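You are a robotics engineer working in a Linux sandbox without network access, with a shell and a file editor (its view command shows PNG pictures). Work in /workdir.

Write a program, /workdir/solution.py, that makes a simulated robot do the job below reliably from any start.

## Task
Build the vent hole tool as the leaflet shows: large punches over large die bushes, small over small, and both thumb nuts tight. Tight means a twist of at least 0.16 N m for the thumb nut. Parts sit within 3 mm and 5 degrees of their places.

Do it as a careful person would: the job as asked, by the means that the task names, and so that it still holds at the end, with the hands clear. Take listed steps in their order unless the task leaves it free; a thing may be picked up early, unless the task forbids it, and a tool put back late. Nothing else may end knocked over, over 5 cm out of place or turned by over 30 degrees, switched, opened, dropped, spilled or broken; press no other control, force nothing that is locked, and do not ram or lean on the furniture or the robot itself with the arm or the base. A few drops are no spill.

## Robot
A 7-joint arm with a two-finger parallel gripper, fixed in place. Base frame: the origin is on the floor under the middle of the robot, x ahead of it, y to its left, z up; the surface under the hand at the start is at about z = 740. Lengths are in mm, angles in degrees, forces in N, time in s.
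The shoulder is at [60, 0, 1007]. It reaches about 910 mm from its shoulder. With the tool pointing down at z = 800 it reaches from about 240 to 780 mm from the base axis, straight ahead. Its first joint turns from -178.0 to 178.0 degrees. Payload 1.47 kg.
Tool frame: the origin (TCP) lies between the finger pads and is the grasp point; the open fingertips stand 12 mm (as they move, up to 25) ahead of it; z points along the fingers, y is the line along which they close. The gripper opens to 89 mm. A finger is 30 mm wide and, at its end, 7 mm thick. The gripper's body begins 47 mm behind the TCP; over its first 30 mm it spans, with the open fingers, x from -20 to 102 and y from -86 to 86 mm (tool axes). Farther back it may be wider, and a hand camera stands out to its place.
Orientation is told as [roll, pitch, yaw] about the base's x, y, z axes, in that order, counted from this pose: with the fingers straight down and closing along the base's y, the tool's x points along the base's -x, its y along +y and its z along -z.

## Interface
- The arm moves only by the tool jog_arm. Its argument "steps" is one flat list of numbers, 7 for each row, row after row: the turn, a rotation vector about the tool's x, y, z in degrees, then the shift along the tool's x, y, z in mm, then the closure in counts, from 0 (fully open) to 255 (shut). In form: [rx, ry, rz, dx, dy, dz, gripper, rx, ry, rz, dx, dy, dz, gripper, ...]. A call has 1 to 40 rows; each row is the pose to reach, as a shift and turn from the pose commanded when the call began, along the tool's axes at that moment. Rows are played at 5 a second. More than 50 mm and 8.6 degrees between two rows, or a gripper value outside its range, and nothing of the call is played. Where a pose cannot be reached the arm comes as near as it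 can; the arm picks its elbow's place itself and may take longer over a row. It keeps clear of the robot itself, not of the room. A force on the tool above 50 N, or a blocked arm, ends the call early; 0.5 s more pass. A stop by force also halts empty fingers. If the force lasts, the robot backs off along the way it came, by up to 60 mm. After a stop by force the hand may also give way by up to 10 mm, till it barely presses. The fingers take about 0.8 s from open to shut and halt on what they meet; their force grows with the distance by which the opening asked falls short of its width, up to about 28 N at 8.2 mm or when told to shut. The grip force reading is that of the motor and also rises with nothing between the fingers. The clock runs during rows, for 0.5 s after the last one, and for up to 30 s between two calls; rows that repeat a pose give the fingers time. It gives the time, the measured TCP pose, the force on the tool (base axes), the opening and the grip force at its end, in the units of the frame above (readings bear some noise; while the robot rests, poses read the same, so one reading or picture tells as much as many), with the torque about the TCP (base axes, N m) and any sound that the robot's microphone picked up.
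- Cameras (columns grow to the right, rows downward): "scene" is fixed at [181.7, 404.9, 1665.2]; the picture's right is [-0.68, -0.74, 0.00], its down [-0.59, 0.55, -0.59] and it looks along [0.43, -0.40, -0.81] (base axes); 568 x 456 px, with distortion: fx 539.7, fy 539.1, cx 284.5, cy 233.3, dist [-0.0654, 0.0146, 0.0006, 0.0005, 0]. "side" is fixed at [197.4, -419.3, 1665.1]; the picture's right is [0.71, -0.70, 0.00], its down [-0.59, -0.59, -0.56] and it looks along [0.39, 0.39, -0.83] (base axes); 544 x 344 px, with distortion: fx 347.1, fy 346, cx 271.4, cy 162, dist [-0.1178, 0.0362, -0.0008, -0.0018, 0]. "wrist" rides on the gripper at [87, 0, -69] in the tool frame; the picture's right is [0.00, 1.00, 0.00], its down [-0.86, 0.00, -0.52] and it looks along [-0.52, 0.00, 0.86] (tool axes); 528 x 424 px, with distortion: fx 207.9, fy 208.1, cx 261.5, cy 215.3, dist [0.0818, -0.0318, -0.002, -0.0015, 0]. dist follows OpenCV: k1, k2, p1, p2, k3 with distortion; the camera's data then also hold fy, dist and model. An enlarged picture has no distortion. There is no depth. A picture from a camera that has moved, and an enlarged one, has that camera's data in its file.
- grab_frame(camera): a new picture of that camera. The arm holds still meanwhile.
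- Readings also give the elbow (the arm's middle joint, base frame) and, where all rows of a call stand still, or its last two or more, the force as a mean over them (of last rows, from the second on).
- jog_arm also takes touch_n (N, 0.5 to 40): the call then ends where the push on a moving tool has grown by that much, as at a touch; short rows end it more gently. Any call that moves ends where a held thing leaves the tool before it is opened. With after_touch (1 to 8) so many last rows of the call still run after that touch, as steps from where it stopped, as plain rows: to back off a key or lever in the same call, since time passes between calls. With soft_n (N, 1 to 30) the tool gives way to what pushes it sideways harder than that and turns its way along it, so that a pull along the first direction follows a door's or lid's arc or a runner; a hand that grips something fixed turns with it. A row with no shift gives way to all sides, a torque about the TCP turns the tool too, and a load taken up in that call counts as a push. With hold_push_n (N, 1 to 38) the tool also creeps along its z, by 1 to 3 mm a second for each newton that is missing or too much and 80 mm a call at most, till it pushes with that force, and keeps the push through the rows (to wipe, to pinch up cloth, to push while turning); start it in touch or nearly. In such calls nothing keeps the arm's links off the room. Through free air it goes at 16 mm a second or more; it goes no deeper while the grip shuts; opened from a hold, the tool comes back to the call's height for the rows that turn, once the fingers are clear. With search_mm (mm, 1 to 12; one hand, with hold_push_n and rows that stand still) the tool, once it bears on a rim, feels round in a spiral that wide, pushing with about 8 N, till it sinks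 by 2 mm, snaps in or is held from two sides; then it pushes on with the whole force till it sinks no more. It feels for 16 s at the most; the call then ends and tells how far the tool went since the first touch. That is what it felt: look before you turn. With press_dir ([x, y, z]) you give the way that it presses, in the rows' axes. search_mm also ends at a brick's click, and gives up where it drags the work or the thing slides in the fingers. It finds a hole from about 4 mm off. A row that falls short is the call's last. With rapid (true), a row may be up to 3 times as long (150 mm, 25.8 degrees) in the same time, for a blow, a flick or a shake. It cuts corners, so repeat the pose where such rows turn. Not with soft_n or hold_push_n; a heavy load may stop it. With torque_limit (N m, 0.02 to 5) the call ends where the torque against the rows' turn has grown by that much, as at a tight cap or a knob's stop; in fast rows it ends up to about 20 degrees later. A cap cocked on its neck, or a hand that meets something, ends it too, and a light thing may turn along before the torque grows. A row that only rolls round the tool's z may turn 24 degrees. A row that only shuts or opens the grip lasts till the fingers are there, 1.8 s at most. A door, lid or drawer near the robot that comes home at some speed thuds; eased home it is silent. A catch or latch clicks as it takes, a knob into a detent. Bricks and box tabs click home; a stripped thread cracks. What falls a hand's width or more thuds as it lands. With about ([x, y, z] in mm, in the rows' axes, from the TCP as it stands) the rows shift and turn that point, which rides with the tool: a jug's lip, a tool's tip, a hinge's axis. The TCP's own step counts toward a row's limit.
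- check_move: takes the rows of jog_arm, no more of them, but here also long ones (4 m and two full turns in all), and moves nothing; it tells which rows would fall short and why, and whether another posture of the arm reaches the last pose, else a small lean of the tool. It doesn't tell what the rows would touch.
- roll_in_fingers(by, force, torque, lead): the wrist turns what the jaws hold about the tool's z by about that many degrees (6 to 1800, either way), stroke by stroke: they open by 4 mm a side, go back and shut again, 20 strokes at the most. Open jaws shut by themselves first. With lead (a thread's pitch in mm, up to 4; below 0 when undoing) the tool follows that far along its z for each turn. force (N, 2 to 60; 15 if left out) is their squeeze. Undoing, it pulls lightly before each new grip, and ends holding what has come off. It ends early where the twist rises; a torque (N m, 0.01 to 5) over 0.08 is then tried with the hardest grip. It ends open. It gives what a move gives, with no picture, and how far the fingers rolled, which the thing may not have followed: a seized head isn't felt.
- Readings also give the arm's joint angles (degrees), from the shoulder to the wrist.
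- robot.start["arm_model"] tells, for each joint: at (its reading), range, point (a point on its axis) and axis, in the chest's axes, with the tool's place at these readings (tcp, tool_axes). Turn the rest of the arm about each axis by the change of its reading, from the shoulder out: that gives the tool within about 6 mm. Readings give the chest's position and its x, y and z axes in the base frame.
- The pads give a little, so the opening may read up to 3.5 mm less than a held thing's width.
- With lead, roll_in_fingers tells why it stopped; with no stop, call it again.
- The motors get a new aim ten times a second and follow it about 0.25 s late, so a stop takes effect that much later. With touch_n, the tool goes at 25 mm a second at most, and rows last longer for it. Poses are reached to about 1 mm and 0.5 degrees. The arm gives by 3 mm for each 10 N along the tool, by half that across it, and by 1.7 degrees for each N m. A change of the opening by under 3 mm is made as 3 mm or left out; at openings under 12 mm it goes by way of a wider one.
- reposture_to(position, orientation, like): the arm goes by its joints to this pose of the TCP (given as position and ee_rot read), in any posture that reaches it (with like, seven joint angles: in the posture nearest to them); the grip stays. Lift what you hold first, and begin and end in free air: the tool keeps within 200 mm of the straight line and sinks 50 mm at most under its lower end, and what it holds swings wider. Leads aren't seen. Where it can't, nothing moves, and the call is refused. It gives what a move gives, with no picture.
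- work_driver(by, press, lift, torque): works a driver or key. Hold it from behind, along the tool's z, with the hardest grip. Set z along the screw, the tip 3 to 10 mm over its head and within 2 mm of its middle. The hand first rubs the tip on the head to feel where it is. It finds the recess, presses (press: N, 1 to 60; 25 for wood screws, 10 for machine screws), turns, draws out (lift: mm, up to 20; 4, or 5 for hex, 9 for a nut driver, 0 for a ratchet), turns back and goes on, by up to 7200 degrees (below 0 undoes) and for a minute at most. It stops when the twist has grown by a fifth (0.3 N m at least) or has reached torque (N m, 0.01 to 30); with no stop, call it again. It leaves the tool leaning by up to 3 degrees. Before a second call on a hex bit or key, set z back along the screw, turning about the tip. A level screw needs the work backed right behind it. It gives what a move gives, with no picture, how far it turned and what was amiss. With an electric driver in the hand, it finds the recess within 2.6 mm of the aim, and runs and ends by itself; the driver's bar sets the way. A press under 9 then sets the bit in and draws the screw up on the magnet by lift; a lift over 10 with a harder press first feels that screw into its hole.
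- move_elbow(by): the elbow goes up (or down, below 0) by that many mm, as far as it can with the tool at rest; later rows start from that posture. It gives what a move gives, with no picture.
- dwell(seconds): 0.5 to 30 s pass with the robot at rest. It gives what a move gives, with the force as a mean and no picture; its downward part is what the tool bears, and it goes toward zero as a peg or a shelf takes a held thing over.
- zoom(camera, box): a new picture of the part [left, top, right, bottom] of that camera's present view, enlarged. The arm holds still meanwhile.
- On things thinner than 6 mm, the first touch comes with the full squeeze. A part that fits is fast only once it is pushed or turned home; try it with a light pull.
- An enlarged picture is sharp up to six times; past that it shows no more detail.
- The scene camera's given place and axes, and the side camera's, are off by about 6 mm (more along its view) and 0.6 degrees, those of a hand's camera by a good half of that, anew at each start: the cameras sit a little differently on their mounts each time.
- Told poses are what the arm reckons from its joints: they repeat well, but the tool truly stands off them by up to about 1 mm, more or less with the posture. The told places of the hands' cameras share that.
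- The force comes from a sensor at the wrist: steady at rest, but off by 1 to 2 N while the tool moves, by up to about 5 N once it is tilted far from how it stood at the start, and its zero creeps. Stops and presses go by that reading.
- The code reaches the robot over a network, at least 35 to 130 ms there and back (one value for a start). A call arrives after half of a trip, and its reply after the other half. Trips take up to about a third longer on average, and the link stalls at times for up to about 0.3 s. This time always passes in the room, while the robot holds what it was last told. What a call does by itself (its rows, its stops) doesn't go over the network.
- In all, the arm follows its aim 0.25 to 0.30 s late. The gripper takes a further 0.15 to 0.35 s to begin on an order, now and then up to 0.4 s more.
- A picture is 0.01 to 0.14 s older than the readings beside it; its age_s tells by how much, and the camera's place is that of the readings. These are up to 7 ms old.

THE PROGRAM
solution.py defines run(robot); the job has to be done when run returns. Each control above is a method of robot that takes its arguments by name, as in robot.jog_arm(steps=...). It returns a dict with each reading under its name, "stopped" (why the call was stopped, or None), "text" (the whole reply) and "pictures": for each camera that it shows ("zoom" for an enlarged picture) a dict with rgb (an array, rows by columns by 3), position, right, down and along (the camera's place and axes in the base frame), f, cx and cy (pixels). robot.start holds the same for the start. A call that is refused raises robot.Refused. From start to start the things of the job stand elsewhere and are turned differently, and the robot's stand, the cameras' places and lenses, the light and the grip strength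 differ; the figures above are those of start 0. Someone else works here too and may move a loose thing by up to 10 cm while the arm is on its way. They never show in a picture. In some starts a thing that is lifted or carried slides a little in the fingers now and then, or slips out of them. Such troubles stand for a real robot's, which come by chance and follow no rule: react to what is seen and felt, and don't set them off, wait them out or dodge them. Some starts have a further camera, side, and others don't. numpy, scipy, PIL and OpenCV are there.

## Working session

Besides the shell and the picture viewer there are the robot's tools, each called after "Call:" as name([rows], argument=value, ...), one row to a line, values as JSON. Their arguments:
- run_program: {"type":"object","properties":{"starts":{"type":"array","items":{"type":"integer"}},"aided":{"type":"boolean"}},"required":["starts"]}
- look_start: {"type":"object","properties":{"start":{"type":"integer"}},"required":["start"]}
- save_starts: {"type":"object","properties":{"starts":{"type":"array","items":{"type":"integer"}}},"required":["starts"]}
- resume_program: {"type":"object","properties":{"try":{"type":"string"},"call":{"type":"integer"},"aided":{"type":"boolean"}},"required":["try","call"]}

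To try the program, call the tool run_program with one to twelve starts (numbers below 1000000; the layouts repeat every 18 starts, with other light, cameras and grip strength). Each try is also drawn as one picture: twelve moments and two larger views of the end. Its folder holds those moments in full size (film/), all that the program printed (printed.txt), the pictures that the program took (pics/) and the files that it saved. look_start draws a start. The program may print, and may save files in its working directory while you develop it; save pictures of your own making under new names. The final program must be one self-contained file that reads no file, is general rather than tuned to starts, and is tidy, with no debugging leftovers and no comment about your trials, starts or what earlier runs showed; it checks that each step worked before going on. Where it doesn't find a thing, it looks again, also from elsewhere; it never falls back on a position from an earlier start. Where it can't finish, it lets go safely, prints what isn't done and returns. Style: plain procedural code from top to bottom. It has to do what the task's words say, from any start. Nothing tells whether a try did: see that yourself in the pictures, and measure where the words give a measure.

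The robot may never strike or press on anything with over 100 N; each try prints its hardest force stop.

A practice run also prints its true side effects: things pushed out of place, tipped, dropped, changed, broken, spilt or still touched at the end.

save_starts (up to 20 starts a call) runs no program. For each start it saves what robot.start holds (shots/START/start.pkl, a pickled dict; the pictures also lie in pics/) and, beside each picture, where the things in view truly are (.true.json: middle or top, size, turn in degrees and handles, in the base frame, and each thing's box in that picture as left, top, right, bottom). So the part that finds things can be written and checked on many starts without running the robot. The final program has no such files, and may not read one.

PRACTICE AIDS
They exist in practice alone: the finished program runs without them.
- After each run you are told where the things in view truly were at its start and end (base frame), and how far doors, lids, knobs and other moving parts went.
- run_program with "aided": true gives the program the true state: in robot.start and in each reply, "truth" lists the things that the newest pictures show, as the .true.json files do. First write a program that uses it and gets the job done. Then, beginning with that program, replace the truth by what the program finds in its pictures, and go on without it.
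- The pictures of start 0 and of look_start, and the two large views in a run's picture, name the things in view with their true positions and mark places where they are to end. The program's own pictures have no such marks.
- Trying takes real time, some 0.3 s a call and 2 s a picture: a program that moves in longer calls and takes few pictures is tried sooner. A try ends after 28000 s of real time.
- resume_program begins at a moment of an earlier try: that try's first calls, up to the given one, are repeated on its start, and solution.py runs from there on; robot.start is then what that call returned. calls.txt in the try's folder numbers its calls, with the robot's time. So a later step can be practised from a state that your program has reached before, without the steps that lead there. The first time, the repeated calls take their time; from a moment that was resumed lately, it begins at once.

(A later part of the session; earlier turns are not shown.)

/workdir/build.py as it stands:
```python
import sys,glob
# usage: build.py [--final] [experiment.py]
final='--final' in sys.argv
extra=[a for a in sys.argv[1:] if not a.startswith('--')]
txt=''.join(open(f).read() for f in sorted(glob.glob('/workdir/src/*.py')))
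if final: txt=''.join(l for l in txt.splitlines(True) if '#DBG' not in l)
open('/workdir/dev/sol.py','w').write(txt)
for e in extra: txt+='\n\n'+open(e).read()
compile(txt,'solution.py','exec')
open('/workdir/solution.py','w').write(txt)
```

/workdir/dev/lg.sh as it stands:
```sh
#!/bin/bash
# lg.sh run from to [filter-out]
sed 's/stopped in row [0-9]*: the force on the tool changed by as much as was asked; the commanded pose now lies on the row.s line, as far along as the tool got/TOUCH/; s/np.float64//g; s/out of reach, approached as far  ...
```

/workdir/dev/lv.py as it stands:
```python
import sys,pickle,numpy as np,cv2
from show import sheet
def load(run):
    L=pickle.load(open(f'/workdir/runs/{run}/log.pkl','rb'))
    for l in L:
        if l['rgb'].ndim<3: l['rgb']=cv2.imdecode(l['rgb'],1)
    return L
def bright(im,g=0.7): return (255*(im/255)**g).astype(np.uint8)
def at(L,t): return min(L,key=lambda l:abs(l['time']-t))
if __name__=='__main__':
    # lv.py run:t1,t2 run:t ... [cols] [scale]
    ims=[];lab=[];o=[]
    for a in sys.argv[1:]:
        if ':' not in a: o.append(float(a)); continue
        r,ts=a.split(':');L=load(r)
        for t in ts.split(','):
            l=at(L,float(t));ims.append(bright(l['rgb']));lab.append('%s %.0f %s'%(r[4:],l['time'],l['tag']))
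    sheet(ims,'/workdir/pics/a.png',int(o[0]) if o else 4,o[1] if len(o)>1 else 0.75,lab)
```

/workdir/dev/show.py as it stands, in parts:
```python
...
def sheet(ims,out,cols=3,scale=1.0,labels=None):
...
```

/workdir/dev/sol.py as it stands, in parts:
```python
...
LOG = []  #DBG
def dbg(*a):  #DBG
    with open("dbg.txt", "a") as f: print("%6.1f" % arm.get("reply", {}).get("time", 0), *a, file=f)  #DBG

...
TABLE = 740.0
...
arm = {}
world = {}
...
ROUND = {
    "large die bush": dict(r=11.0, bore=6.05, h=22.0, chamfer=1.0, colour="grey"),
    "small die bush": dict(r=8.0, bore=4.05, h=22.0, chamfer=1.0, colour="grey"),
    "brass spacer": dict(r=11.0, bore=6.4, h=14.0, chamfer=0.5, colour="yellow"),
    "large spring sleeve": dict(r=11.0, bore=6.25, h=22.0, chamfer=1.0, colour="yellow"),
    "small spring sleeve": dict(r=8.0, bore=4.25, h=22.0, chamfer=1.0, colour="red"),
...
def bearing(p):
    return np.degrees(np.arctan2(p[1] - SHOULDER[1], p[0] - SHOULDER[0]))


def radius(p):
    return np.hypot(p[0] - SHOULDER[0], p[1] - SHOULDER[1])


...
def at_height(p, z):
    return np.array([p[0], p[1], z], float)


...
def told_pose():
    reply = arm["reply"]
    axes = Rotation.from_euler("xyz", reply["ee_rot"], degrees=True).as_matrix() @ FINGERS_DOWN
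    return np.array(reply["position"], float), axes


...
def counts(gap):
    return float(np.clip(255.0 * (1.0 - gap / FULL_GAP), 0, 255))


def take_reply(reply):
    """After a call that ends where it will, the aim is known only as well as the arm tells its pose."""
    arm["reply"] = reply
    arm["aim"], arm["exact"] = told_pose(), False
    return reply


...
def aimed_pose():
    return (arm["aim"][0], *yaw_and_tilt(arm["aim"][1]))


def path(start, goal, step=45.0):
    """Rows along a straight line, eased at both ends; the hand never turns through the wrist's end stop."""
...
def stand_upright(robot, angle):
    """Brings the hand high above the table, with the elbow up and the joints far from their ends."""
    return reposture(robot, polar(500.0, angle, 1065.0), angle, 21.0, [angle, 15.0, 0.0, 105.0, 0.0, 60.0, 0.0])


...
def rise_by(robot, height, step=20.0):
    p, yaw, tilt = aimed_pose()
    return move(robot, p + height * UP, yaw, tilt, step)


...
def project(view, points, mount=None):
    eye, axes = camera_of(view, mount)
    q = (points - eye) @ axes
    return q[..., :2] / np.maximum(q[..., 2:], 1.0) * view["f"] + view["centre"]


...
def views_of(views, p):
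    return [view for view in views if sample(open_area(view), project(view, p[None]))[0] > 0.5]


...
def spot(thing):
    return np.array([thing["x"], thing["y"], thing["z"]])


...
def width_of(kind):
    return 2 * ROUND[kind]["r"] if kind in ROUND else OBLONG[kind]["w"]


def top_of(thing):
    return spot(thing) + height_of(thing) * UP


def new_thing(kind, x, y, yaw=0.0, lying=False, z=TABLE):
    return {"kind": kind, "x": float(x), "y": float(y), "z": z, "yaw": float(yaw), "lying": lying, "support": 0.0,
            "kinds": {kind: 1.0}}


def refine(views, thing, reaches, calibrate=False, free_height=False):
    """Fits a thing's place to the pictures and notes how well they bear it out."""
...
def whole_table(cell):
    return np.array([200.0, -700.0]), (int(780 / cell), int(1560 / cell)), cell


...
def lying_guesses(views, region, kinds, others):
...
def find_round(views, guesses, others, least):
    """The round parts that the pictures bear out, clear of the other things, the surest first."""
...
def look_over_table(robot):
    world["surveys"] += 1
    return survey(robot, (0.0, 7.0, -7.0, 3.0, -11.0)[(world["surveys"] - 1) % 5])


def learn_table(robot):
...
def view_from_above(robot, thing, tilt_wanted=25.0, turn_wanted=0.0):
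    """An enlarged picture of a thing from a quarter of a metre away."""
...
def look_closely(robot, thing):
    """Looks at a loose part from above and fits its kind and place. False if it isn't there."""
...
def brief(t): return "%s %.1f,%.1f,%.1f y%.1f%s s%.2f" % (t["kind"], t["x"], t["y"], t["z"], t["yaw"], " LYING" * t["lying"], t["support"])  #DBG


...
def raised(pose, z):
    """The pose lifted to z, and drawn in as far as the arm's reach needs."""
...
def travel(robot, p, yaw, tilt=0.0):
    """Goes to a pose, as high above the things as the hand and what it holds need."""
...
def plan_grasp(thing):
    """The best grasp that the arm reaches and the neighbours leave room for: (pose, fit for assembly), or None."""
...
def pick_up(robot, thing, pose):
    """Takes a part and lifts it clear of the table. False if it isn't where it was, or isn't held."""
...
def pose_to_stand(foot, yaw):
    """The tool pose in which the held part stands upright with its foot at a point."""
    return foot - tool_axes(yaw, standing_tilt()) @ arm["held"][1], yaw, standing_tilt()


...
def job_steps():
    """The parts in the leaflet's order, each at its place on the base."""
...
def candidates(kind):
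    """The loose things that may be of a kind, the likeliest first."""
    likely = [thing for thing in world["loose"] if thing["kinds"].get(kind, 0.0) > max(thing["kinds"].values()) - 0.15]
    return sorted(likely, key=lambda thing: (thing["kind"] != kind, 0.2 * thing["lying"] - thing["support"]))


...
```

```bash
cd /workdir/dev; cat t4.py | head -30; cat show.py; cat > v6.py <<'E'
import sol; from sol import *
from lv import load,bright,at
from show import sheet
ims=[];lab=[]
for run,t0,t1 in (('013_start13',452,700),('013_start33',103,420),('010_start4',497,700)):
    L=[l for l in load(run) if t0<l['time']<t1 and l['tag'].startswith('look')]
    print(run,[(round(l['time']),l['tag'],np.round(l['target'][:2]).tolist()) for l in L])
E
python3 v6.py; cd ..; W=200 dev/lg.sh 013_start33 90 200 | head -20
```

```text
import sol; from sol import *
from show import sheet
def overlay(v,outline,origin,axes,s=1):
    im=cv2.resize(v['rgb'],None,fx=s,fy=s,interpolation=cv2.INTER_CUBIC)
    im=(im*(0.6+0.4*cv2.resize(open_area(v),None,fx=s,fy=s))[...,None]).astype(float)
    im=(255*(im/255)**0.7).astype(np.uint8)
    P,T=outline((camera_of(v)[0]-origin)@axes)
    for u in project(v,origin+P@axes.T):
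        if np.abs(u).max()<5000: cv2.circle(im,tuple(int(round(((c+.5)*s-.5)*16)) for c in u),14,(0,255,255),-1,cv2.LINE_AA,4)
    return im
if __name__=='__main__':
  ims=[]
  for s in (1,4):
    L=pickle.load(open(f'../runs/008_start{s}/log.pkl','rb'))
    arm['mount'],b=pickle.load(open(f'cal{s}.pkl','rb'))
    k=-1
    for v in L:
        if v['tag']=='look':
            k+=1;kind=('large die bush','small die bush')[k]
            t=refine([v],new_thing(kind,*v['target'][:2]),(8.0,1.5,.8,.5));print('look',spot(t),t['support'])
        if v['tag'] in('heldA','heldB','heldC'):
            p,A=v['tool']
            if v['tag']=='heldA': o=A.T@(spot(t)-p); print('  predicted',o)
            def place(q,p=p,A=A):
                q=list(q)+[0]*4
                R=A@Rotation.from_rotvec([0,np.radians(q[2]),0]).as_matrix()@np.diag([1,-1,-1.])
                return p+A@[q[0],q[3],q[1]]+R@[0,0,-22],R
            out=outline_of(kind)
            q=fit_edges([v],out,lambda q:place([q[0],o[2]-22,0,q[1]]),[o[0],0],(6.0,1.0,.5,.3))
            q2=fit_edges([v],out,place,[q[0],o[2]-22,0,q[1]],(1.0,.5,.3,.3))
import sys,pickle
import numpy as np, cv2
def sheet(ims,out,cols=3,scale=1.0,labels=None):
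    ims=[cv2.resize(np.ascontiguousarray(i),None,fx=scale,fy=scale,interpolation=cv2.INTER_AREA if scale<1 else cv2.INTER_CUBIC) if scale!=1 else np.ascontiguousarray(i).copy() for i in ims]
    W=max(i.shape[1] for i in ims);H=max(i.shape[0] for i in ims)
    rows=(len(ims)+cols-1)//cols
    M=np.zeros((rows*H,cols*W,3),np.uint8)
    for k,i in enumerate(ims):
        if labels: cv2.putText(i,str(labels[k]),(3,14),cv2.FONT_HERSHEY_SIMPLEX,0.5,(255,0,255),1,cv2.LINE_AA)
        M[(k//cols)*H:(k//cols)*H+i.shape[0],(k%cols)*W:(k%cols)*W+i.shape[1]]=i
    cv2.imwrite(out,M[:,:,::-1])
013_start13 [(487, 'look small punch', [565.0, -154.0]), (523, 'look small punch', [565.0, -154.0]), (528, 'look small punch', [636.0, 718.0]), (563, 'look small punch', [565.0, -154.0]), (603, 'look small punch', [565.0, -154.0]), (639, 'look small punch', [565.0, -153.0]), (674, 'look small punch', [565.0, -154.0])]
013_start33 [(137, 'look large die bush', [639.0, 13.0]), (162, 'look small die bush', [565.0, 339.0]), (189, 'look large die bush', [731.0, 170.0]), (253, 'look large die bush', [717.0, 631.0]), (409, 'look large die bush', [719.0, 632.0])]
010_start4 [(522, 'look large punch', [745.0, -51.0]), (548, 'look small punch', [666.0, -219.0])]
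  93.9  look large die bush 719.2,121.4,740.0 y0.0 s0.80 -> ['large die bush 719.5,121.4,740.0 y0.0 s0.70', 'large punch 721.6,122.0,740.0 y0.0 s0.77']
  96.0  hover room 6.0 cost 0.0 turn 0 tilt 0 slide 0 z 14.0 True [0.26 0.46 0.  ] yaw 0.0 s0.68
  99.9  taken gap 22.0 err [ 0.02 -0.5   0.02] [0.57] s0.74
 103.1    stop: stopped in row 4: the held thing left the tool; the commanded pose is now the measured one [121.54 104.79  17.  ] [-0.2, -0.4, -0.1]
 136.7  look large die bush 639.2,12.9,740.0 y0.0 s0.89 -> ['large die bush 639.4,13.0,740.0 y0.0 s0.74', 'large punch 641.6,13.1,740.0 y0.0 s0.73']
 138.7  hover room 6.0 cost 0.0 turn 0 tilt 0 slide 0 z 14.0 True [ 0.11 -0.12  0.  ] yaw 0.0 s0.73
 142.7  taken gap 21.7 err [ 0.29 -0.06  0.22] [0.23] s0.85
 147.6  held [-0.02] s0.84 [-0.61 -0.66 -0.14] s0.86 gap 21.7
 149.0   lined up [-0.11 -0.11  3.  ] yaw -158 0.0 j3 -28
 152.5   down 0 [ 0.49 -0.01  0.1 ] [-0.6, -0.2, 0.4]
 156.5  seated None [0.4  0.08 0.  ] s0.76
 156.5 STEP 2 small die bush call 107
 162.3  look small die bush 565.1,339.4,740.0 y0.0 s0.84 -> ['small die bush 565.3,340.0,740.0 y0.0 s0.80', 'small punch 567.5,341.1,740.0 y0.0 s0.72']
 164.2  hover room 6.0 cost 0.0 turn 0 tilt 0 slide 0 z 14.0 True [0.08 0.23 0.  ] yaw 0.0 s0.71
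 168.4  taken gap 16.0 err [ 0.3  -0.2   0.09] [0.27] s0.82
 176.4  held [-0.01] s0.84 [-0.65 -0.67 -0.08] s0.86 gap 16.0
 177.8   lined up [-0.27 -0.12  2.8 ] yaw -180 0.0 j3 -27
 181.1   down 0 [ 0.3  -0.02  0.  ] [-0.6, -0.6, 0.7]
 184.6  seated None [-0.1  -0.18  0.  ] s0.75
 184.6 STEP 3 large die bush call 125
```

```bash
cd /workdir/dev; cat > v6.py <<'E'
import sol; from sol import *
from lv import load,bright,at
from show import sheet
ims=[];lab=[]
for run,step,t,th in (('013_start13',13,487.4,new_thing('small punch',564.2,-152.4,222,True)),('013_start33',3,189.2,new_thing('large die bush',731,171.4,45,True))):
    a,w=pickle.load(open(f'../runs/{run}/state%02d.pkl'%step,'rb')); arm.update(a); world.update(w)
    L=load(run); v=at(L,t)
    ims.append(bright(v['rgb'])[60:360,110:410]);lab.append('look')
    V=[x for x in L if x['tag']=='survey' and t-36<x['time']<t]
    for x in views_of(V,top_of(th))[:5]:
        u=project(x,top_of(th)).astype(int); im=cv2.copyMakeBorder(bright(x['rgb']),50,50,50,50,0)[u[1]:u[1]+100,u[0]:u[0]+100]
        ims.append(cv2.resize(im,(300,300),interpolation=cv2.INTER_CUBIC));lab.append('survey')
    while len(ims)%6: ims.append(ims[-1]*0);lab.append('')
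sheet(ims,'../pics/a.png',6,0.9,lab)
E
python3 v6.py
```

```text
(no output)
```

View /workdir/pics/a.png

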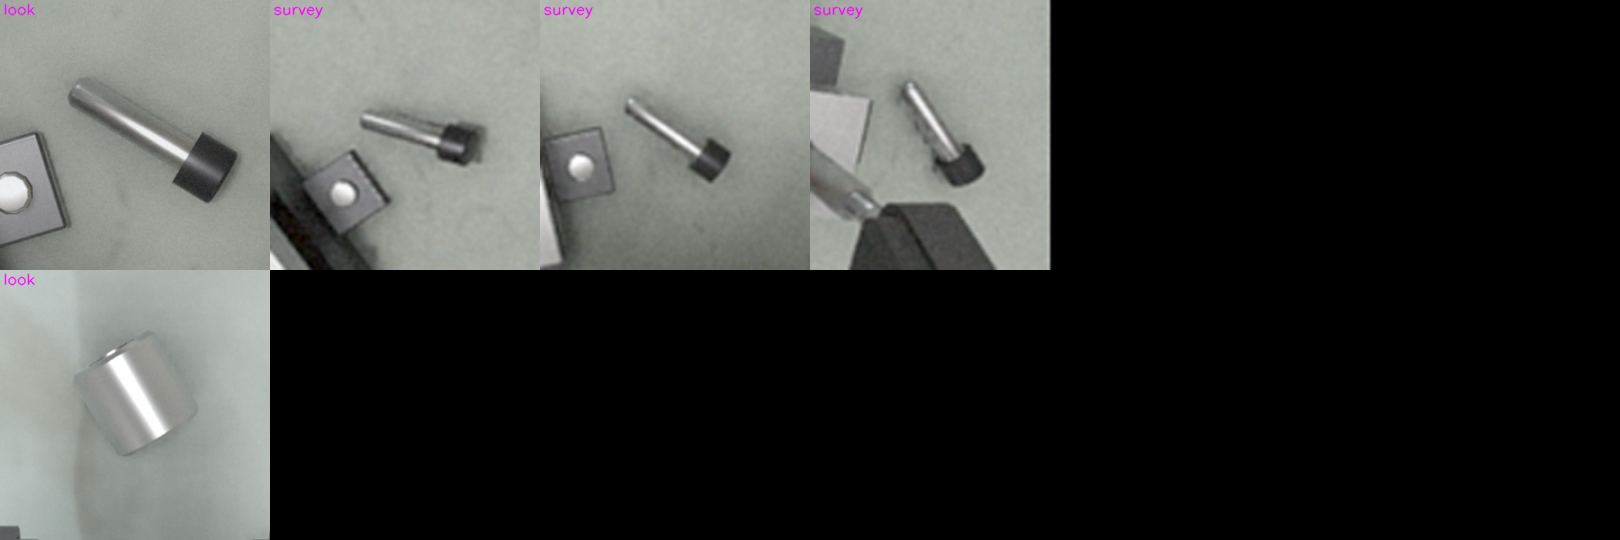

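View /workdir/start0/pics/000_scene.png

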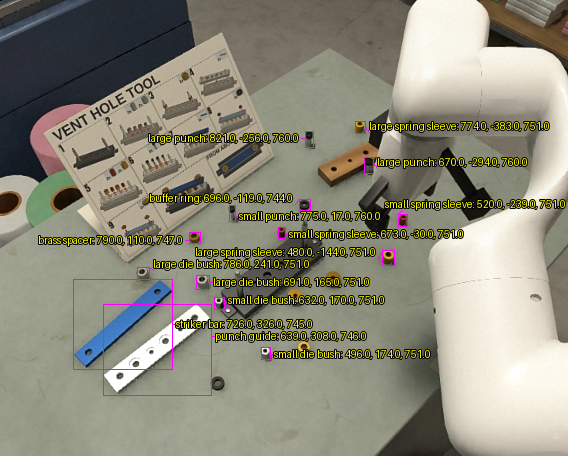

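```bash
cd /workdir; ls runs/013_start33 runs/013_start33/film | head -50; tail -30 runs/013_start33/printed.txt | cut -c1-200; python3 -c "import mujoco" 
```

```text
runs/013_start33:
calls.txt
dbg.txt
film
film.png
log.pkl
pics
printed.txt
solution.py
state00.pkl
state01.pkl
state02.pkl
state03.pkl

runs/013_start33/film:
00_0s.png
01_28s.png
02_38s.png
03_82s.png
04_99s.png
05_137s.png
06_152s.png
07_181s.png
08_224s.png
09_287s.png
10_344s.png
11_411s.png
Not done: large die bush, brass spacer, brass spacer, punch guide, small spring sleeve, large spring sleeve, small spring sleeve, large spring sleeve, small punch, large punch, small punch, large punc
built 3 surveys 9 t 410.8
```

```bash
cd /workdir/dev; cat > t8.py <<'E'
import sol,sys; from sol import *
from lv import load,at
sol.dbg=lambda *a:None
def ef(c):
    def edge_field(image):
        gx, gy = cv2.Sobel(image, -1, 1, 0) / 8, cv2.Sobel(image, -1, 0, 1) / 8
        field = np.dstack([(gx * gx - gy * gy).sum(2), 2 * (gx * gy).sum(2)])
        field /= ((cv2.GaussianBlur(image.mean(2), (0, 0), 2.0) + 20.0) ** 2)[..., None]
        return field / (np.linalg.norm(field, axis=2, keepdims=True) + c ** 2)
    return edge_field
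for run,step,t0,kind,xy,tl in (('013_start33',3,103,'large die bush',(731,171),189.2),('013_start13',13,452,'small punch',(564,-152),487.4),('010_start4',12,497,'large punch',(470,48),None)):
    a,w=pickle.load(open(f'../runs/{run}/state%02d.pkl'%step,'rb')); arm.update(a); world.update(w)
    L=load(run); S=[v for v in L if v['time']>t0 and v['tag']=='survey']
    oth=world['fixed']+world['built']+[t for t in world['loose'] if t['support']>.55 and not t['lying']]
    for c in (0.06,0.03,0.015):
        sol.edge_field=ef(c)
        for v in L: v.pop('edges',None)
        for k in range(min(3,len(S)//18)):
            V=S[18*k:18*k+18]
            G=list(lying_guesses(V,whole_table(1.5),[kind],oth))
            rank=[i//2 for i,g in enumerate(G) if np.hypot(g['x']-xy[0],g['y']-xy[1])<8][:1]
            F=find_round(V,G,oth,0.25)
            print(run,c,k,rank,[('*' if np.hypot(g['x']-xy[0],g['y']-xy[1])<8 else '%d,%d:'%(g['x'],g['y']))+'%.2f'%g['support'] for g in F[:6]])
        if tl: print('   look',brief(refine([at(L,tl)],new_thing(kind,*xy,222 if 'punch' in kind else 45,True),(8.,3,1.5,.8,.5))))
E
python3 t8.py
```

```text
013_start33 0.06 0 [23] ['*0.44', '637,10:0.40']
013_start33 0.06 1 [12] ['213,-336:0.31', '*0.26']
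013_start33 0.06 2 [6] ['717,631:0.43', '549,746:0.31', '*0.27']
   look large die bush 731.0,171.4,740.0 y44.9 LYING s0.30
013_start33 0.03 0 [18] ['*0.51', '637,10:0.39', '443,631:0.29']
013_start33 0.03 1 [11] ['213,-336:0.37', '524,630:0.33', '*0.32']
013_start33 0.03 2 [6] ['717,631:0.50', '*0.35', '678,632:0.31', '537,117:0.28']
   look large die bush 731.0,171.4,740.0 y44.9 LYING s0.40
013_start33 0.015 0 [17] ['637,13:0.45', '*0.35', '834,297:0.29', '437,-381:0.29', '579,700:0.26']
013_start33 0.015 1 [12] ['213,-336:0.39', '*0.36']
013_start33 0.015 2 [16] ['723,176:0.35', '537,117:0.31', '*0.31', '714,632:0.28']
   look large die bush 731.0,171.4,740.0 y44.9 LYING s0.46
013_start13 0.06 0 [0] ['*0.49']
013_start13 0.06 1 [0] ['*0.52', '636,717:0.38', '603,718:0.32', '519,745:0.31']
013_start13 0.06 2 [0] ['*0.50']
   look small punch 564.2,-152.3,740.0 y222.3 LYING s0.40
013_start13 0.03 0 [0] ['*0.53', '882,-232:0.29', '583,709:0.29', '613,705:0.25']
013_start13 0.03 1 [0] ['*0.57', '603,718:0.43', '520,746:0.39', '816,-223:0.32']
013_start13 0.03 2 [0] ['*0.54', '569,752:0.34']
   look small punch 564.2,-152.3,740.0 y222.3 LYING s0.44
013_start13 0.015 0 [0] ['*0.56', '882,-232:0.41', '587,714:0.30', '418,-360:0.29', '897,-246:0.28', '600,3:0.26']
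013_start13 0.015 1 [0] ['*0.60', '603,718:0.48', '525,734:0.39', '816,-223:0.33', '227,325:0.28']
013_start13 0.015 2 [0] ['*0.56', '568,754:0.38', '448,-416:0.34']
   look small punch 564.2,-152.3,740.0 y222.3 LYING s0.47
010_start4 0.06 0 [] ['479,49:0.36']
010_start4 0.06 1 [] ['*0.43', '568,753:0.34', '700,644:0.34']
010_start4 0.06 2 [] ['541,682:0.31', '204,347:0.29', '540,643:0.28', '541,666:0.25']
010_start4 0.03 0 [] ['479,49:0.45', '604,720:0.35', '525,644:0.31', '526,707:0.27']
010_start4 0.03 1 [] ['*0.49', '568,753:0.43', '927,-230:0.30', '702,658:0.28', '714,635:0.27']
010_start4 0.03 2 [] ['541,652:0.35', '541,673:0.35', '204,347:0.30', '479,55:0.27']
010_start4 0.015 0 [] ['479,49:0.50', '603,719:0.38', '524,644:0.33', '526,707:0.29']
010_start4 0.015 1 [] ['*0.52', '568,753:0.46', '927,-230:0.34', '702,658:0.28']
010_start4 0.015 2 [] ['541,643:0.39', '541,673:0.37', '479,55:0.31', '204,347:0.30', '221,627:0.26']
```

```bash
cd /workdir; python3 - <<'E'
import pickle,json
s=pickle.load(open('shots/0/start.pkl','rb')); print(s.keys())
t=json.load(open([f for f in __import__('glob').glob('shots/0/pics/*scene*.true.json')][0])); print(str(t)[:900])
E
cat > dev/e_drop.py <<'E'
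def run(robot):
    rng = np.random.default_rng(int(abs(robot.start["pictures"]["wrist"]["rgb"].sum())) % 100000)
    TR = []
    class Rec:
        start, Refused, count = robot.start, robot.Refused, 0
        def __getattr__(self, name):
            def call(**k):
                r = getattr(robot, name)(**k)
                if name == "zoom": TR.append((arm["reply"]["time"], r.get("truth")))
                return r
            return call
    rb = Rec()
    drops = []
    try:
        arm.update(lens=robot.start["pictures"]["wrist"], grip=0.0, held=None, lost=False, mount=np.zeros(6))
        world.update(fixed=[], built=[], loose=[], surveys=0, known=False)
        take_reply(robot.start); stand_upright(rb, -40.0); learn_table(rb)
        pickle.dump((arm, world), open("state00.pkl", "wb"))
        steps = job_steps()
        for kind in rng.permutation(list(ROUND)):
            kind = str(kind)
            for thing in sorted(candidates(kind), key=lambda t: radius(spot(t)))[:1]:
                if not look_closely(rb, thing): continue
                grasp = plan_grasp(thing)
                if not grasp or not pick_up(rb, thing, grasp[0]):
                    arm["held"] = None; continue
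                seat = [s for s in steps if s["kind"] == kind][rng.integers(2)]
                start = aimed_pose()
                goal = pose_to_stand(at_height(spot(seat), 865.0), bearing(spot(seat)))
                rows = path(start, raised(start, 865.0)) + path(raised(start, 865.0), raised(goal, 890.0))
                rows += [rows[-1]] * 3
                cut = int(rng.integers(0, len(rows) - 5))
                p0, axes0 = arm["aim"]; flat = []
                rows = rows[:cut + 4]
                for i, (p, axes) in enumerate(rows):
                    flat += [*Rotation.from_matrix(axes0.T @ axes).as_rotvec(degrees=True), *(axes0.T @ (p - p0)), arm["grip"] if i < cut else counts(width_of(kind) + 10)]
                take_reply(rb.jog_arm(steps=[float(v) for v in flat]))
                arm["grip"] = counts(width_of(kind) + 10); arm["held"] = None
                drops.append((kind, spot(thing), told_pose()[0], arm["reply"]["time"]))
                dbg("DROP", drops[-1])
                rise_by(rb, 40.0)
        travel(rb, *raised(aimed_pose(), 1000.0))
        for _ in range(2): look_over_table(rb)
        T = {}
        for t, truth in TR:
            for x in truth or []:
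                if t > drops[-1][3]: T[(x["name"], tuple(np.round(np.array(x.get("middle", x.get("top"))) / 6)))] = x
        dbg(list(T.values()))
        pickle.dump((drops, TR), open("drops.pkl", "wb"))
        first = [x for t, truth in TR if t < 45 for x in truth or []]
        for x in T.values():
            m = np.array(x.get("middle", x.get("top")), float)
            kinds = [k for k in ROUND if k in x["name"]]
            if kinds and m[2] > 700 and radius(m) < 900 and not any(y["name"] == x["name"] and np.linalg.norm(m - y.get("middle", y.get("top"))) < 3 for y in first):
                arm["tag"] = "dropped " + kinds[0]
                view_from_above(rb, new_thing(kinds[0], m[0], m[1], 0.0, True, z=max(TABLE, m[2] - 11)))
    except Exception:
        dbg(traceback.format_exc()); print("EXC", traceback.format_exc()[-300:])
    pickle.dump((drops, TR), open("drops.pkl", "wb"))
    for l in LOG: l["rgb"] = cv2.imencode(".png", l["rgb"])[1]
    pickle.dump(LOG, open("log.pkl", "wb"))
E
python3 build.py dev/e_drop.py
```

```text
dict_keys(['stopped', 'text', 'time', 'position', 'ee_rot', 'ft_force', 'wrist_torque', 'finger_gap', 'gripper_force', 'joint angles', 'elbow', 'chest position', 'chest axes', 'pictures', 'arm_model'])
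{'time_s': 0.0, 'things': [{'name': 'large die bush', 'centre': [786.0, 241.0, 751.0], 'size': [22.0, 21.0, 22.0], 'yaw': 44.0, 'tilt': 0, 'foot_top_z': [740.0, 762.0], 'box': [137, 267, 149, 281]}, {'name': 'large spring sleeve', 'centre': [774.0, -383.0, 751.0], 'size': [22.0, 21.0, 22.0], 'yaw': 3.0, 'tilt': 0, 'foot_top_z': [740.0, 762.0], 'box': [355, 121, 365, 133]}, {'name': 'large punch', 'centre': [821.0, -256.0, 760.0], 'size': [18.0, 18.0, 41.0], 'yaw': 44.0, 'tilt': 0, 'foot_top_z': [740.0, 781.0], 'box': [305, 131, 313, 147]}, {'name': 'small die bush', 'centre': [632.0, 170.0, 751.0], 'size': [16.0, 15.0, 22.0], 'yaw': -53.0, 'tilt': 0, 'foot_top_z': [740.0, 762.0], 'box': [214, 297, 224, 309]}, {'name': 'small spring sleeve', 'centre': [673.0, -30.0, 751.0], 'size': [16.0, 15.0, 22.0], 'yaw': -71.0, 'tilt': 0, 'foot_top_z': [740.0, 762.0], 'box': [278, 227, 285, 238]}, {'n
```

```bash
cd /workdir; sed -i 's/x.get("middle", x.get("top"))/x["centre"]/g; s/y.get("middle", y.get("top"))/np.array(y["centre"])/' dev/e_drop.py; sed -i 's/r.get("truth")))/things_of(r.get("truth"))))/' dev/e_drop.py; cat >> dev/e_drop.py <<'E'
def things_of(t):
    if isinstance(t, dict): t = t["things"] if "things" in t else [x for v in t.values() for x in things_of(v)]
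    return [x for x in t or [] if isinstance(x, dict) and "centre" in x]
E
python3 build.py dev/e_drop.py; grep -n "truth" runs/00*/printed.txt | head -3 | cut -c1-300; grep -n '"truth"' dev/*.py | head
```

```text
dev/e_drop.py:9:                if name == "zoom": TR.append((arm["reply"]["time"], things_of(r.get("truth"))))
```

Call:
run_program(starts=[1,3,5,7,10,33], aided=true)

```text
start 1: the program ran to its end; ended at 243 s after 204 calls; force stops 0; side effects: none; picture: runs/014_start1/film.png
truly, at the start (base frame, mm): large die bush middle [672.0, -47.0, 751.0], turned 34.0 degrees; large spring sleeve middle [412.0, -220.0, 751.0], turned 116.0 degrees; large punch middle [551.0, -299.0, 760.0], turned 79.0 degrees; small die bush middle [723.0, -57.0, 751.0], turned 70.0 degrees; small spring sleeve middle [486.0, -278.0, 751.0], turned 163.0 degrees; small punch middle [368.0, -463.0, 760.0], turned 154.0 degrees; large die bush middle [422.0, 377.0, 751.0], turned 160.0 degrees; large spring sleeve middle [540.0, -340.0, 751.0], turned 176.0 degrees; large punch middle [678.0, -140.0, 760.0], turned 149.0 degrees; small die bush middle [568.0, 384.0, 751.0], turned 119.0 degrees; small spring sleeve middle [617.0, -239.0, 751.0], turned 57.0 degrees; small punch middle [673.0, -194.0, 760.0], turned -33.0 degrees; punch guide middle [443.0, 182.0, 746.0], turned -157.0 degrees; striker bar middle [641.0, 187.0, 745.0], turned -85.0 degrees; brass spacer middle [755.0, -4.0, 747.0], turned -137.0 degrees; buffer ring middle [635.0, 11.0, 744.0], turned 48.0 degrees
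truly, at the end (base frame, mm): large die bush middle [672.0, -47.0, 751.0], turned 34.0 degrees; large spring sleeve middle [411.0, -219.0, 751.0], turned 97.0 degrees; large punch middle [539.0, -287.0, 748.0], turned 132.0 degrees; small die bush middle [723.0, -57.0, 751.0], turned 70.0 degrees; small spring sleeve middle [415.0, -352.0, 748.0], turned 126.0 degrees; small punch middle [444.0, -314.0, 746.0], turned 160.0 degrees; large die bush middle [530.0, 44.0, 773.0], turned 94.0 degrees; large spring sleeve middle [540.0, -340.0, 751.0], turned 176.0 degrees; large punch middle [678.0, -140.0, 760.0], turned 149.0 degrees; small die bush middle [586.0, 335.0, 748.0], turned 103.0 degrees; small spring sleeve middle [617.0, -239.0, 751.0], turned 57.0 degrees; small punch middle [673.0, -194.0, 760.0], turned -33.0 degrees; punch guide middle [443.0, 182.0, 746.0], turned -157.0 degrees; striker bar middle [641.0, 187.0, 745.0], turned -85.0 degrees; brass spacer middle [755.0, -4.0, 747.0], turned -137.0 degrees; buffer ring middle [635.0, 11.0, 744.0], turned 48.0 degrees

start 3: the program ran to its end; ended at 209 s after 184 calls; force stops 0; side effects: none; picture: runs/014_start3/film.png
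truly, at the start (base frame, mm): large die bush middle [740.0, 177.0, 751.0], turned 74.0 degrees; large spring sleeve middle [671.0, 17.0, 751.0], turned -25.0 degrees; large punch middle [682.0, 164.0, 760.0], turned 126.0 degrees; small die bush middle [584.0, 219.0, 751.0], turned 42.0 degrees; small spring sleeve middle [490.0, -391.0, 751.0], turned -91.0 degrees; small punch middle [505.0, -170.0, 760.0], turned -133.0 degrees; large die bush middle [692.0, 111.0, 751.0], turned -81.0 degrees; large spring sleeve middle [602.0, -183.0, 751.0], turned 97.0 degrees; large punch middle [642.0, -39.0, 760.0], turned -35.0 degrees; small die bush middle [828.0, 286.0, 751.0], turned -27.0 degrees; small spring sleeve middle [620.0, -126.0, 751.0], turned 80.0 degrees; small punch middle [558.0, -148.0, 760.0], turned 104.0 degrees; punch guide middle [471.0, -25.0, 746.0], turned 109.0 degrees; striker bar middle [503.0, 272.0, 745.0], turned -79.0 degrees; brass spacer middle [670.0, 395.0, 747.0], turned 41.0 degrees; buffer ring middle [436.0, 144.0, 744.0], turned 0.0 degrees
truly, at the end (base frame, mm): large die bush middle [740.0, 177.0, 751.0], turned 74.0 degrees; large spring sleeve middle [671.0, 17.0, 751.0], turned -25.0 degrees; large punch middle [682.0, 164.0, 760.0], turned 126.0 degrees; small die bush middle [743.0, 233.0, 748.0], turned -12.0 degrees; small spring sleeve middle [490.0, -391.0, 751.0], turned -91.0 degrees; small punch middle [546.0, 7.0, 767.0], turned -74.0 degrees; large die bush middle [750.0, 82.0, 750.0], turned -85.0 degrees; large spring sleeve middle [636.0, 13.0, 750.0], turned 117.0 degrees; large punch middle [646.0, -60.0, 748.0], turned 6.0 degrees; small die bush middle [828.0, 286.0, 751.0], turned -27.0 degrees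; small spring sleeve middle [620.0, -126.0, 751.0], turned 93.0 degrees; small punch middle [558.0, -148.0, 760.0], turned 104.0 degrees; punch guide middle [471.0, -25.0, 746.0], turned 109.0 degrees; striker bar middle [503.0, 272.0, 745.0], turned -79.0 degrees; brass spacer middle [670.0, 395.0, 747.0], turned 41.0 degrees; buffer ring middle [436.0, 145.0, 744.0], turned -2.0 degrees

start 5: the program ran to its end; ended at 268 s after 210 calls; force stops 0; side effects: none; picture: runs/014_start5/film.png
truly, at the start (base frame, mm): large die bush middle [696.0, -141.0, 751.0], turned -76.0 degrees; large spring sleeve middle [743.0, -340.0, 751.0], turned 141.0 degrees; large punch middle [604.0, -150.0, 760.0], turned 123.0 degrees; small die bush middle [396.0, 52.0, 751.0], turned -90.0 degrees; small spring sleeve middle [583.0, -192.0, 751.0], turned -62.0 degrees; small punch middle [654.0, -83.0, 760.0], turned 174.0 degrees; large die bush middle [486.0, -109.0, 751.0], turned -72.0 degrees; large spring sleeve middle [581.0, -553.0, 751.0], turned 142.0 degrees; large punch middle [525.0, -184.0, 760.0], turned 0.0 degrees; small die bush middle [430.0, 179.0, 751.0], turned 177.0 degrees; small spring sleeve middle [633.0, -199.0, 751.0], turned 143.0 degrees; small punch middle [440.0, -456.0, 760.0], turned 152.0 degrees; punch guide middle [580.0, 298.0, 746.0], turned 85.0 degrees; striker bar middle [699.0, 71.0, 745.0], turned -92.0 degrees; brass spacer middle [364.0, 157.0, 747.0], turned 147.0 degrees; buffer ring middle [427.0, -102.0, 744.0], turned 2.0 degrees
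truly, at the end (base frame, mm): large die bush middle [696.0, -141.0, 751.0], turned -76.0 degrees; large spring sleeve middle [743.0, -340.0, 751.0], turned 141.0 degrees; large punch middle [604.0, -150.0, 760.0], turned 123.0 degrees; small die bush middle [436.0, 36.0, 748.0], turned -109.0 degrees; small spring sleeve middle [565.0, -201.0, 748.0], turned 116.0 degrees; small punch middle [654.0, -83.0, 760.0], turned 174.0 degrees; large die bush middle [649.0, 21.0, 750.0], turned 145.0 degrees; large spring sleeve middle [585.0, -334.0, 751.0], turned -58.0 degrees; large punch middle [558.0, -57.0, 769.0], turned -19.0 degrees; small die bush middle [430.0, 179.0, 751.0], turned 177.0 degrees; small spring sleeve middle [633.0, -199.0, 751.0], turned 143.0 degrees; small punch middle [566.0, -68.0, 763.0], turned 69.0 degrees; punch guide middle [580.0, 298.0, 746.0], turned 85.0 degrees; striker bar middle [700.0, 72.0, 745.0], turned -91.0 degrees; brass spacer middle [362.0, 154.0, 747.0], turned 141.0 degrees; buffer ring middle [477.0, -52.0, 744.0], turned 41.0 degrees

start 7: the program ran to its end; ended at 225 s after 192 calls; force stops 0; side effects: none; picture: runs/014_start7/film.png
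truly, at the start (base frame, mm): large die bush middle [621.0, 188.0, 751.0], turned 0.0 degrees; large spring sleeve middle [442.0, 43.0, 751.0], turned 127.0 degrees; large punch middle [504.0, -315.0, 760.0], turned 68.0 degrees; small die bush middle [614.0, 300.0, 751.0], turned -42.0 degrees; small spring sleeve middle [399.0, -3.0, 751.0], turned -74.0 degrees; small punch middle [623.0, -248.0, 760.0], turned -50.0 degrees; large die bush middle [555.0, 54.0, 751.0], turned -128.0 degrees; large spring sleeve middle [557.0, -392.0, 751.0], turned -64.0 degrees; large punch middle [498.0, -161.0, 760.0], turned -113.0 degrees; small die bush middle [482.0, 38.0, 751.0], turned -179.0 degrees; small spring sleeve middle [725.0, -50.0, 751.0], turned 16.0 degrees; small punch middle [690.0, -52.0, 760.0], turned 163.0 degrees; punch guide middle [470.0, 449.0, 746.0], turned -75.0 degrees; striker bar middle [697.0, 363.0, 745.0], turned 108.0 degrees; brass spacer middle [551.0, 4.0, 747.0], turned -78.0 degrees; buffer ring middle [533.0, 200.0, 744.0], turned 110.0 degrees
truly, at the end (base frame, mm): large die bush middle [621.0, 188.0, 751.0], turned 0.0 degrees; large spring sleeve middle [441.0, 44.0, 751.0], turned 118.0 degrees; large punch middle [504.0, -315.0, 760.0], turned 68.0 degrees; small die bush middle [614.0, 300.0, 751.0], turned -42.0 degrees; small spring sleeve middle [310.0, -10.0, 751.0], turned -70.0 degrees; small punch middle [615.0, -224.0, 746.0], turned -7.0 degrees; large die bush middle [557.0, 54.0, 751.0], turned -128.0 degrees; large spring sleeve middle [557.0, -392.0, 751.0], turned -64.0 degrees; large punch middle [552.0, -52.0, 748.0], turned 176.0 degrees; small die bush middle [483.0, 38.0, 751.0], turned 174.0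 degrees; small spring sleeve middle [725.0, -50.0, 751.0], turned 16.0 degrees; small punch middle [690.0, -52.0, 760.0], turned 163.0 degrees; punch guide middle [470.0, 449.0, 746.0], turned -75.0 degrees; striker bar middle [697.0, 363.0, 745.0], turned 108.0 degrees; brass spacer middle [551.0, 4.0, 747.0], turned -78.0 degrees; buffer ring middle [520.0, 244.0, 751.0], turned -155.0 degrees

start 10: the program ran to its end; ended at 225 s after 194 calls; force stops 0; side effects: none; picture: runs/014_start10/film.png
truly, at the start (base frame, mm): large die bush middle [614.0, 277.0, 751.0], turned -95.0 degrees; large spring sleeve middle [574.0, -102.0, 751.0], turned -14.0 degrees; large punch middle [552.0, 2.0, 760.0], turned 113.0 degrees; small die bush middle [348.0, 589.0, 751.0], turned 115.0 degrees; small spring sleeve middle [629.0, 176.0, 751.0], turned -42.0 degrees; small punch middle [672.0, 5.0, 760.0], turned 173.0 degrees; large die bush middle [615.0, 604.0, 751.0], turned -143.0 degrees; large spring sleeve middle [521.0, -214.0, 751.0], turned -161.0 degrees; large punch middle [563.0, -222.0, 760.0], turned -147.0 degrees; small die bush middle [475.0, 408.0, 751.0], turned 17.0 degrees; small spring sleeve middle [556.0, 39.0, 751.0], turned 3.0 degrees; small punch middle [529.0, -112.0, 760.0], turned 3.0 degrees; punch guide middle [609.0, 465.0, 746.0], turned -98.0 degrees; striker bar middle [718.0, 434.0, 745.0], turned -114.0 degrees; brass spacer middle [375.0, 531.0, 747.0], turned -156.0 degrees; buffer ring middle [495.0, -75.0, 744.0], turned -103.0 degrees
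truly, at the end (base frame, mm):

start 33: the program ran to its end; ended at 233 s after 202 calls; force stops 0; side effects: none; picture: runs/014_start33/film.png
truly, at the start (base frame, mm): large die bush middle [639.0, 13.0, 751.0], turned -172.0 degrees; large spring sleeve middle [615.0, -116.0, 751.0], turned -17.0 degrees; large punch middle [678.0, -50.0, 760.0], turned 172.0 degrees; small die bush middle [565.0, 340.0, 751.0], turned -25.0 degrees; small spring sleeve middle [704.0, -123.0, 751.0], turned -115.0 degrees; small punch middle [461.0, -19.0, 760.0], turned -150.0 degrees; large die bush middle [720.0, 121.0, 751.0], turned 131.0 degrees; large spring sleeve middle [530.0, -119.0, 751.0], turned -72.0 degrees; large punch middle [531.0, -357.0, 760.0], turned 21.0 degrees; small die bush middle [654.0, 315.0, 751.0], turned 71.0 degrees; small spring sleeve middle [809.0, -307.0, 751.0], turned 8.0 degrees; small punch middle [628.0, -395.0, 760.0], turned 122.0 degrees; punch guide middle [428.0, 197.0, 746.0], turned 157.0 degrees; striker bar middle [606.0, 470.0, 745.0], turned -62.0 degrees; brass spacer middle [867.0, 306.0, 747.0], turned -114.0 degrees; buffer ring middle [649.0, 219.0, 744.0], turned -25.0 degrees
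truly, at the end (base frame, mm): large die bush middle [638.0, 13.0, 751.0], turned 159.0 degrees; large spring sleeve middle [615.0, -116.0, 751.0], turned -17.0 degrees; large punch middle [678.0, -50.0, 760.0], turned 172.0 degrees; small die bush middle [564.0, 325.0, 751.0], turned -44.0 degrees; small spring sleeve middle [703.0, -122.0, 751.0], turned -137.0 degrees; small punch middle [537.0, 78.0, 768.0], turned 48.0 degrees; large die bush middle [720.0, 121.0, 751.0], turned 131.0 degrees; large spring sleeve middle [531.0, -120.0, 751.0], turned -64.0 degrees; large punch middle [547.0, -12.0, 769.0], turned 54.0 degrees; small die bush middle [654.0, 315.0, 751.0], turned 71.0 degrees; small spring sleeve middle [809.0, -307.0, 751.0], turned 8.0 degrees; small punch middle [628.0, -395.0, 760.0], turned 122.0 degrees; punch guide middle [428.0, 197.0, 746.0], turned 157.0 degrees; striker bar middle [606.0, 470.0, 745.0], turned -62.0 degrees; brass spacer middle [867.0, 306.0, 747.0], turned -114.0 degrees; buffer ring middle [552.0, 136.0, 747.0], turned 160.0 degrees
```

```bash
cd /workdir/dev; cat > v7.py <<'E'
import sol,sys; from sol import *
from lv import load,bright
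from show import sheet
ims=[];lab=[]
for s in (1,3,5,7,10,33):
    L=[l for l in load(f'014_start{s}') if l['tag'].startswith('dropped')]
    for l in L: ims.append(bright(l['rgb'])[32:392,84:444]); lab.append('%d %.0f %s'%(s,l['time'],l['tag'][8:].replace('spring ','')))
print(len(ims))
sheet(ims,'../pics/a.png',9,0.55,None)
print([ (i,l) for i,l in enumerate(lab)])
E
python3 v7.py
```

```text
26
[(0, '1 234 large punch'), (1, '1 236 small sleeve'), (2, '1 237 small punch'), (3, '1 240 large die bush'), (4, '1 242 small die bush'), (5, '3 202 small die bush'), (6, '3 204 small punch'), (7, '3 206 large die bush'), (8, '3 208 large sleeve'), (9, '3 209 large punch'), (10, '5 252 small die bush'), (11, '5 255 small sleeve'), (12, '5 257 large die bush'), (13, '5 260 large sleeve'), (14, '5 262 large punch'), (15, '5 263 small punch'), (16, '5 266 brass spacer'), (17, '5 268 buffer ring'), (18, '7 218 small sleeve'), (19, '7 220 small punch'), (20, '7 222 large punch'), (21, '7 225 buffer ring'), (22, '33 228 small die bush'), (23, '33 230 small punch'), (24, '33 231 large punch'), (25, '33 233 buffer ring')]
```

View /workdir/pics/a.png

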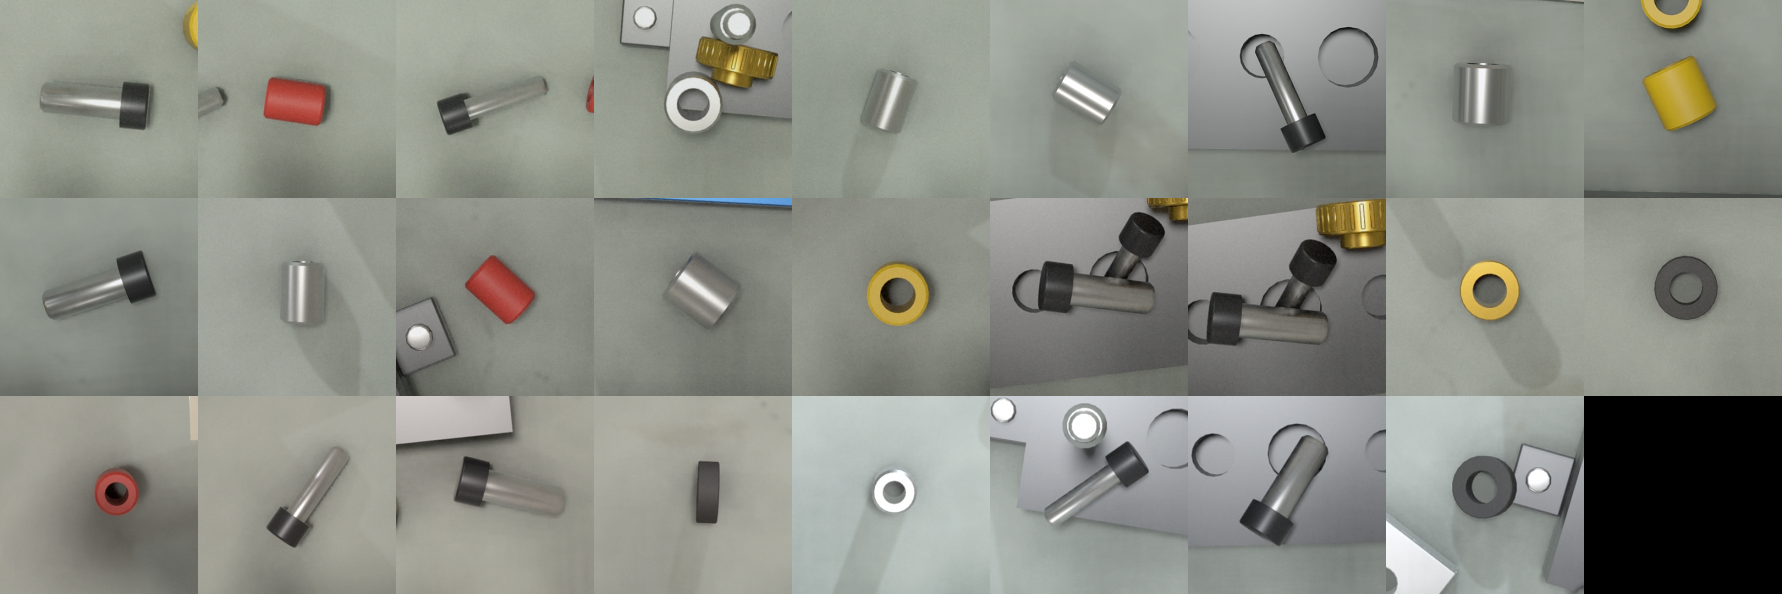

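```bash
cd /workdir/dev
python3 - <<'E'
import pickle,numpy as np
for s in (1,3,5,7,10,33):
    drops,TR=pickle.load(open(f'../runs/014_start{s}/drops.pkl','rb'))
    first={(x['name'],tuple(x['centre'])) for t,tr in TR if t<45 for x in tr}
    last={(x['name'],tuple(np.round(np.array(x['centre'])/4))):x for t,tr in TR if t>drops[-1][3] for x in tr}
    print(s,len(drops),len(first),len(last),[(d[0][:9],np.round(d[2]).astype(int).tolist()) for d in drops if 'nut' in d[0]])
    for x in last.values():
        if not any(n==x['name'] and np.linalg.norm(np.array(c)-x['centre'])<3 for n,c in first): print('   ',x['name'],x['centre'],x['yaw'],x['tilt'])
E
tail -5 ../runs/014_start10/dbg.txt | cut -c1-200; grep -c . ../runs/014_start10/printed.txt
```

```text
1 9 16 16 [('thumb nut', [560, 30, 892])]
    large punch [539.0, -287.0, 748.0] 132.0 84
    small spring sleeve [415.0, -352.0, 748.0] 126.0 90
    small punch [444.0, -314.0, 746.0] 160.0 84
    large die bush [530.0, 44.0, 773.0] 94.0 0
    small die bush [586.0, 335.0, 748.0] 103.0 90
3 7 16 16 [('thumb nut', [488, -309, 865])]
    small die bush [743.0, 233.0, 748.0] -12.0 90
    small punch [546.0, 7.0, 767.0] -74.0 80
    large die bush [750.0, 82.0, 750.0] -85.0 90
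    large spring sleeve [636.0, 13.0, 750.0] 117.0 90
    large punch [646.0, -60.0, 748.0] 6.0 84
5 9 16 16 [('thumb nut', [561, -131, 892])]
    small die bush [436.0, 36.0, 748.0] -109.0 90
    small spring sleeve [565.0, -201.0, 748.0] 116.0 90
    large die bush [649.0, 21.0, 750.0] 145.0 90
    large spring sleeve [585.0, -334.0, 751.0] -58.0 0
    large punch [558.0, -57.0, 769.0] -19.0 81
    small punch [566.0, -68.0, 763.0] 69.0 60
    brass spacer [362.0, 154.0, 747.0] 141.0 0
    buffer ring [477.0, -52.0, 744.0] 41.0 0
7 7 16 16 [('thumb nut', [545, -159, 877])]
    small spring sleeve [310.0, -10.0, 751.0] -70.0 0
    small punch [615.0, -224.0, 746.0] -7.0 84
    large punch [552.0, -52.0, 748.0] 176.0 84
    buffer ring [520.0, 244.0, 751.0] -155.0 90
10 9 16 0 [('thumb nut', [432, -35, 872])]
33 9 16 16 [('thumb nut', [561, 20, 887])]
    small die bush [564.0, 325.0, 751.0] -44.0 0
    small punch [537.0, 78.0, 768.0] 48.0 84
    large punch [547.0, -12.0, 769.0] 54.0 78
    buffer ring [552.0, 136.0, 747.0] 160.0 163
 184.1  look thumb nut 388.7,-85.3,740.0 y0.0 s0.86 -> ['thumb nut 387.9,-86.4,740.0 y0.0 s0.97', 'brass spacer 384.4,-92.2,740.0 y0.0 s0.18']
 186.8  hover room 6.0 cost 0.0 turn 0 tilt 0 slide 0 z 3.0 True [ 0.74 -0.04  0.  ] yaw 0.0 s0.79
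 191.3  taken gap 30.0 err [-0.01  0.11  0.45] [0.03] s0.88
 194.8 DROP ('thumb nut', array([388.31, -86.41, 740.  ]), array([431.6, -35.2, 871.9]), 194.8)
 224.7 []
0
```

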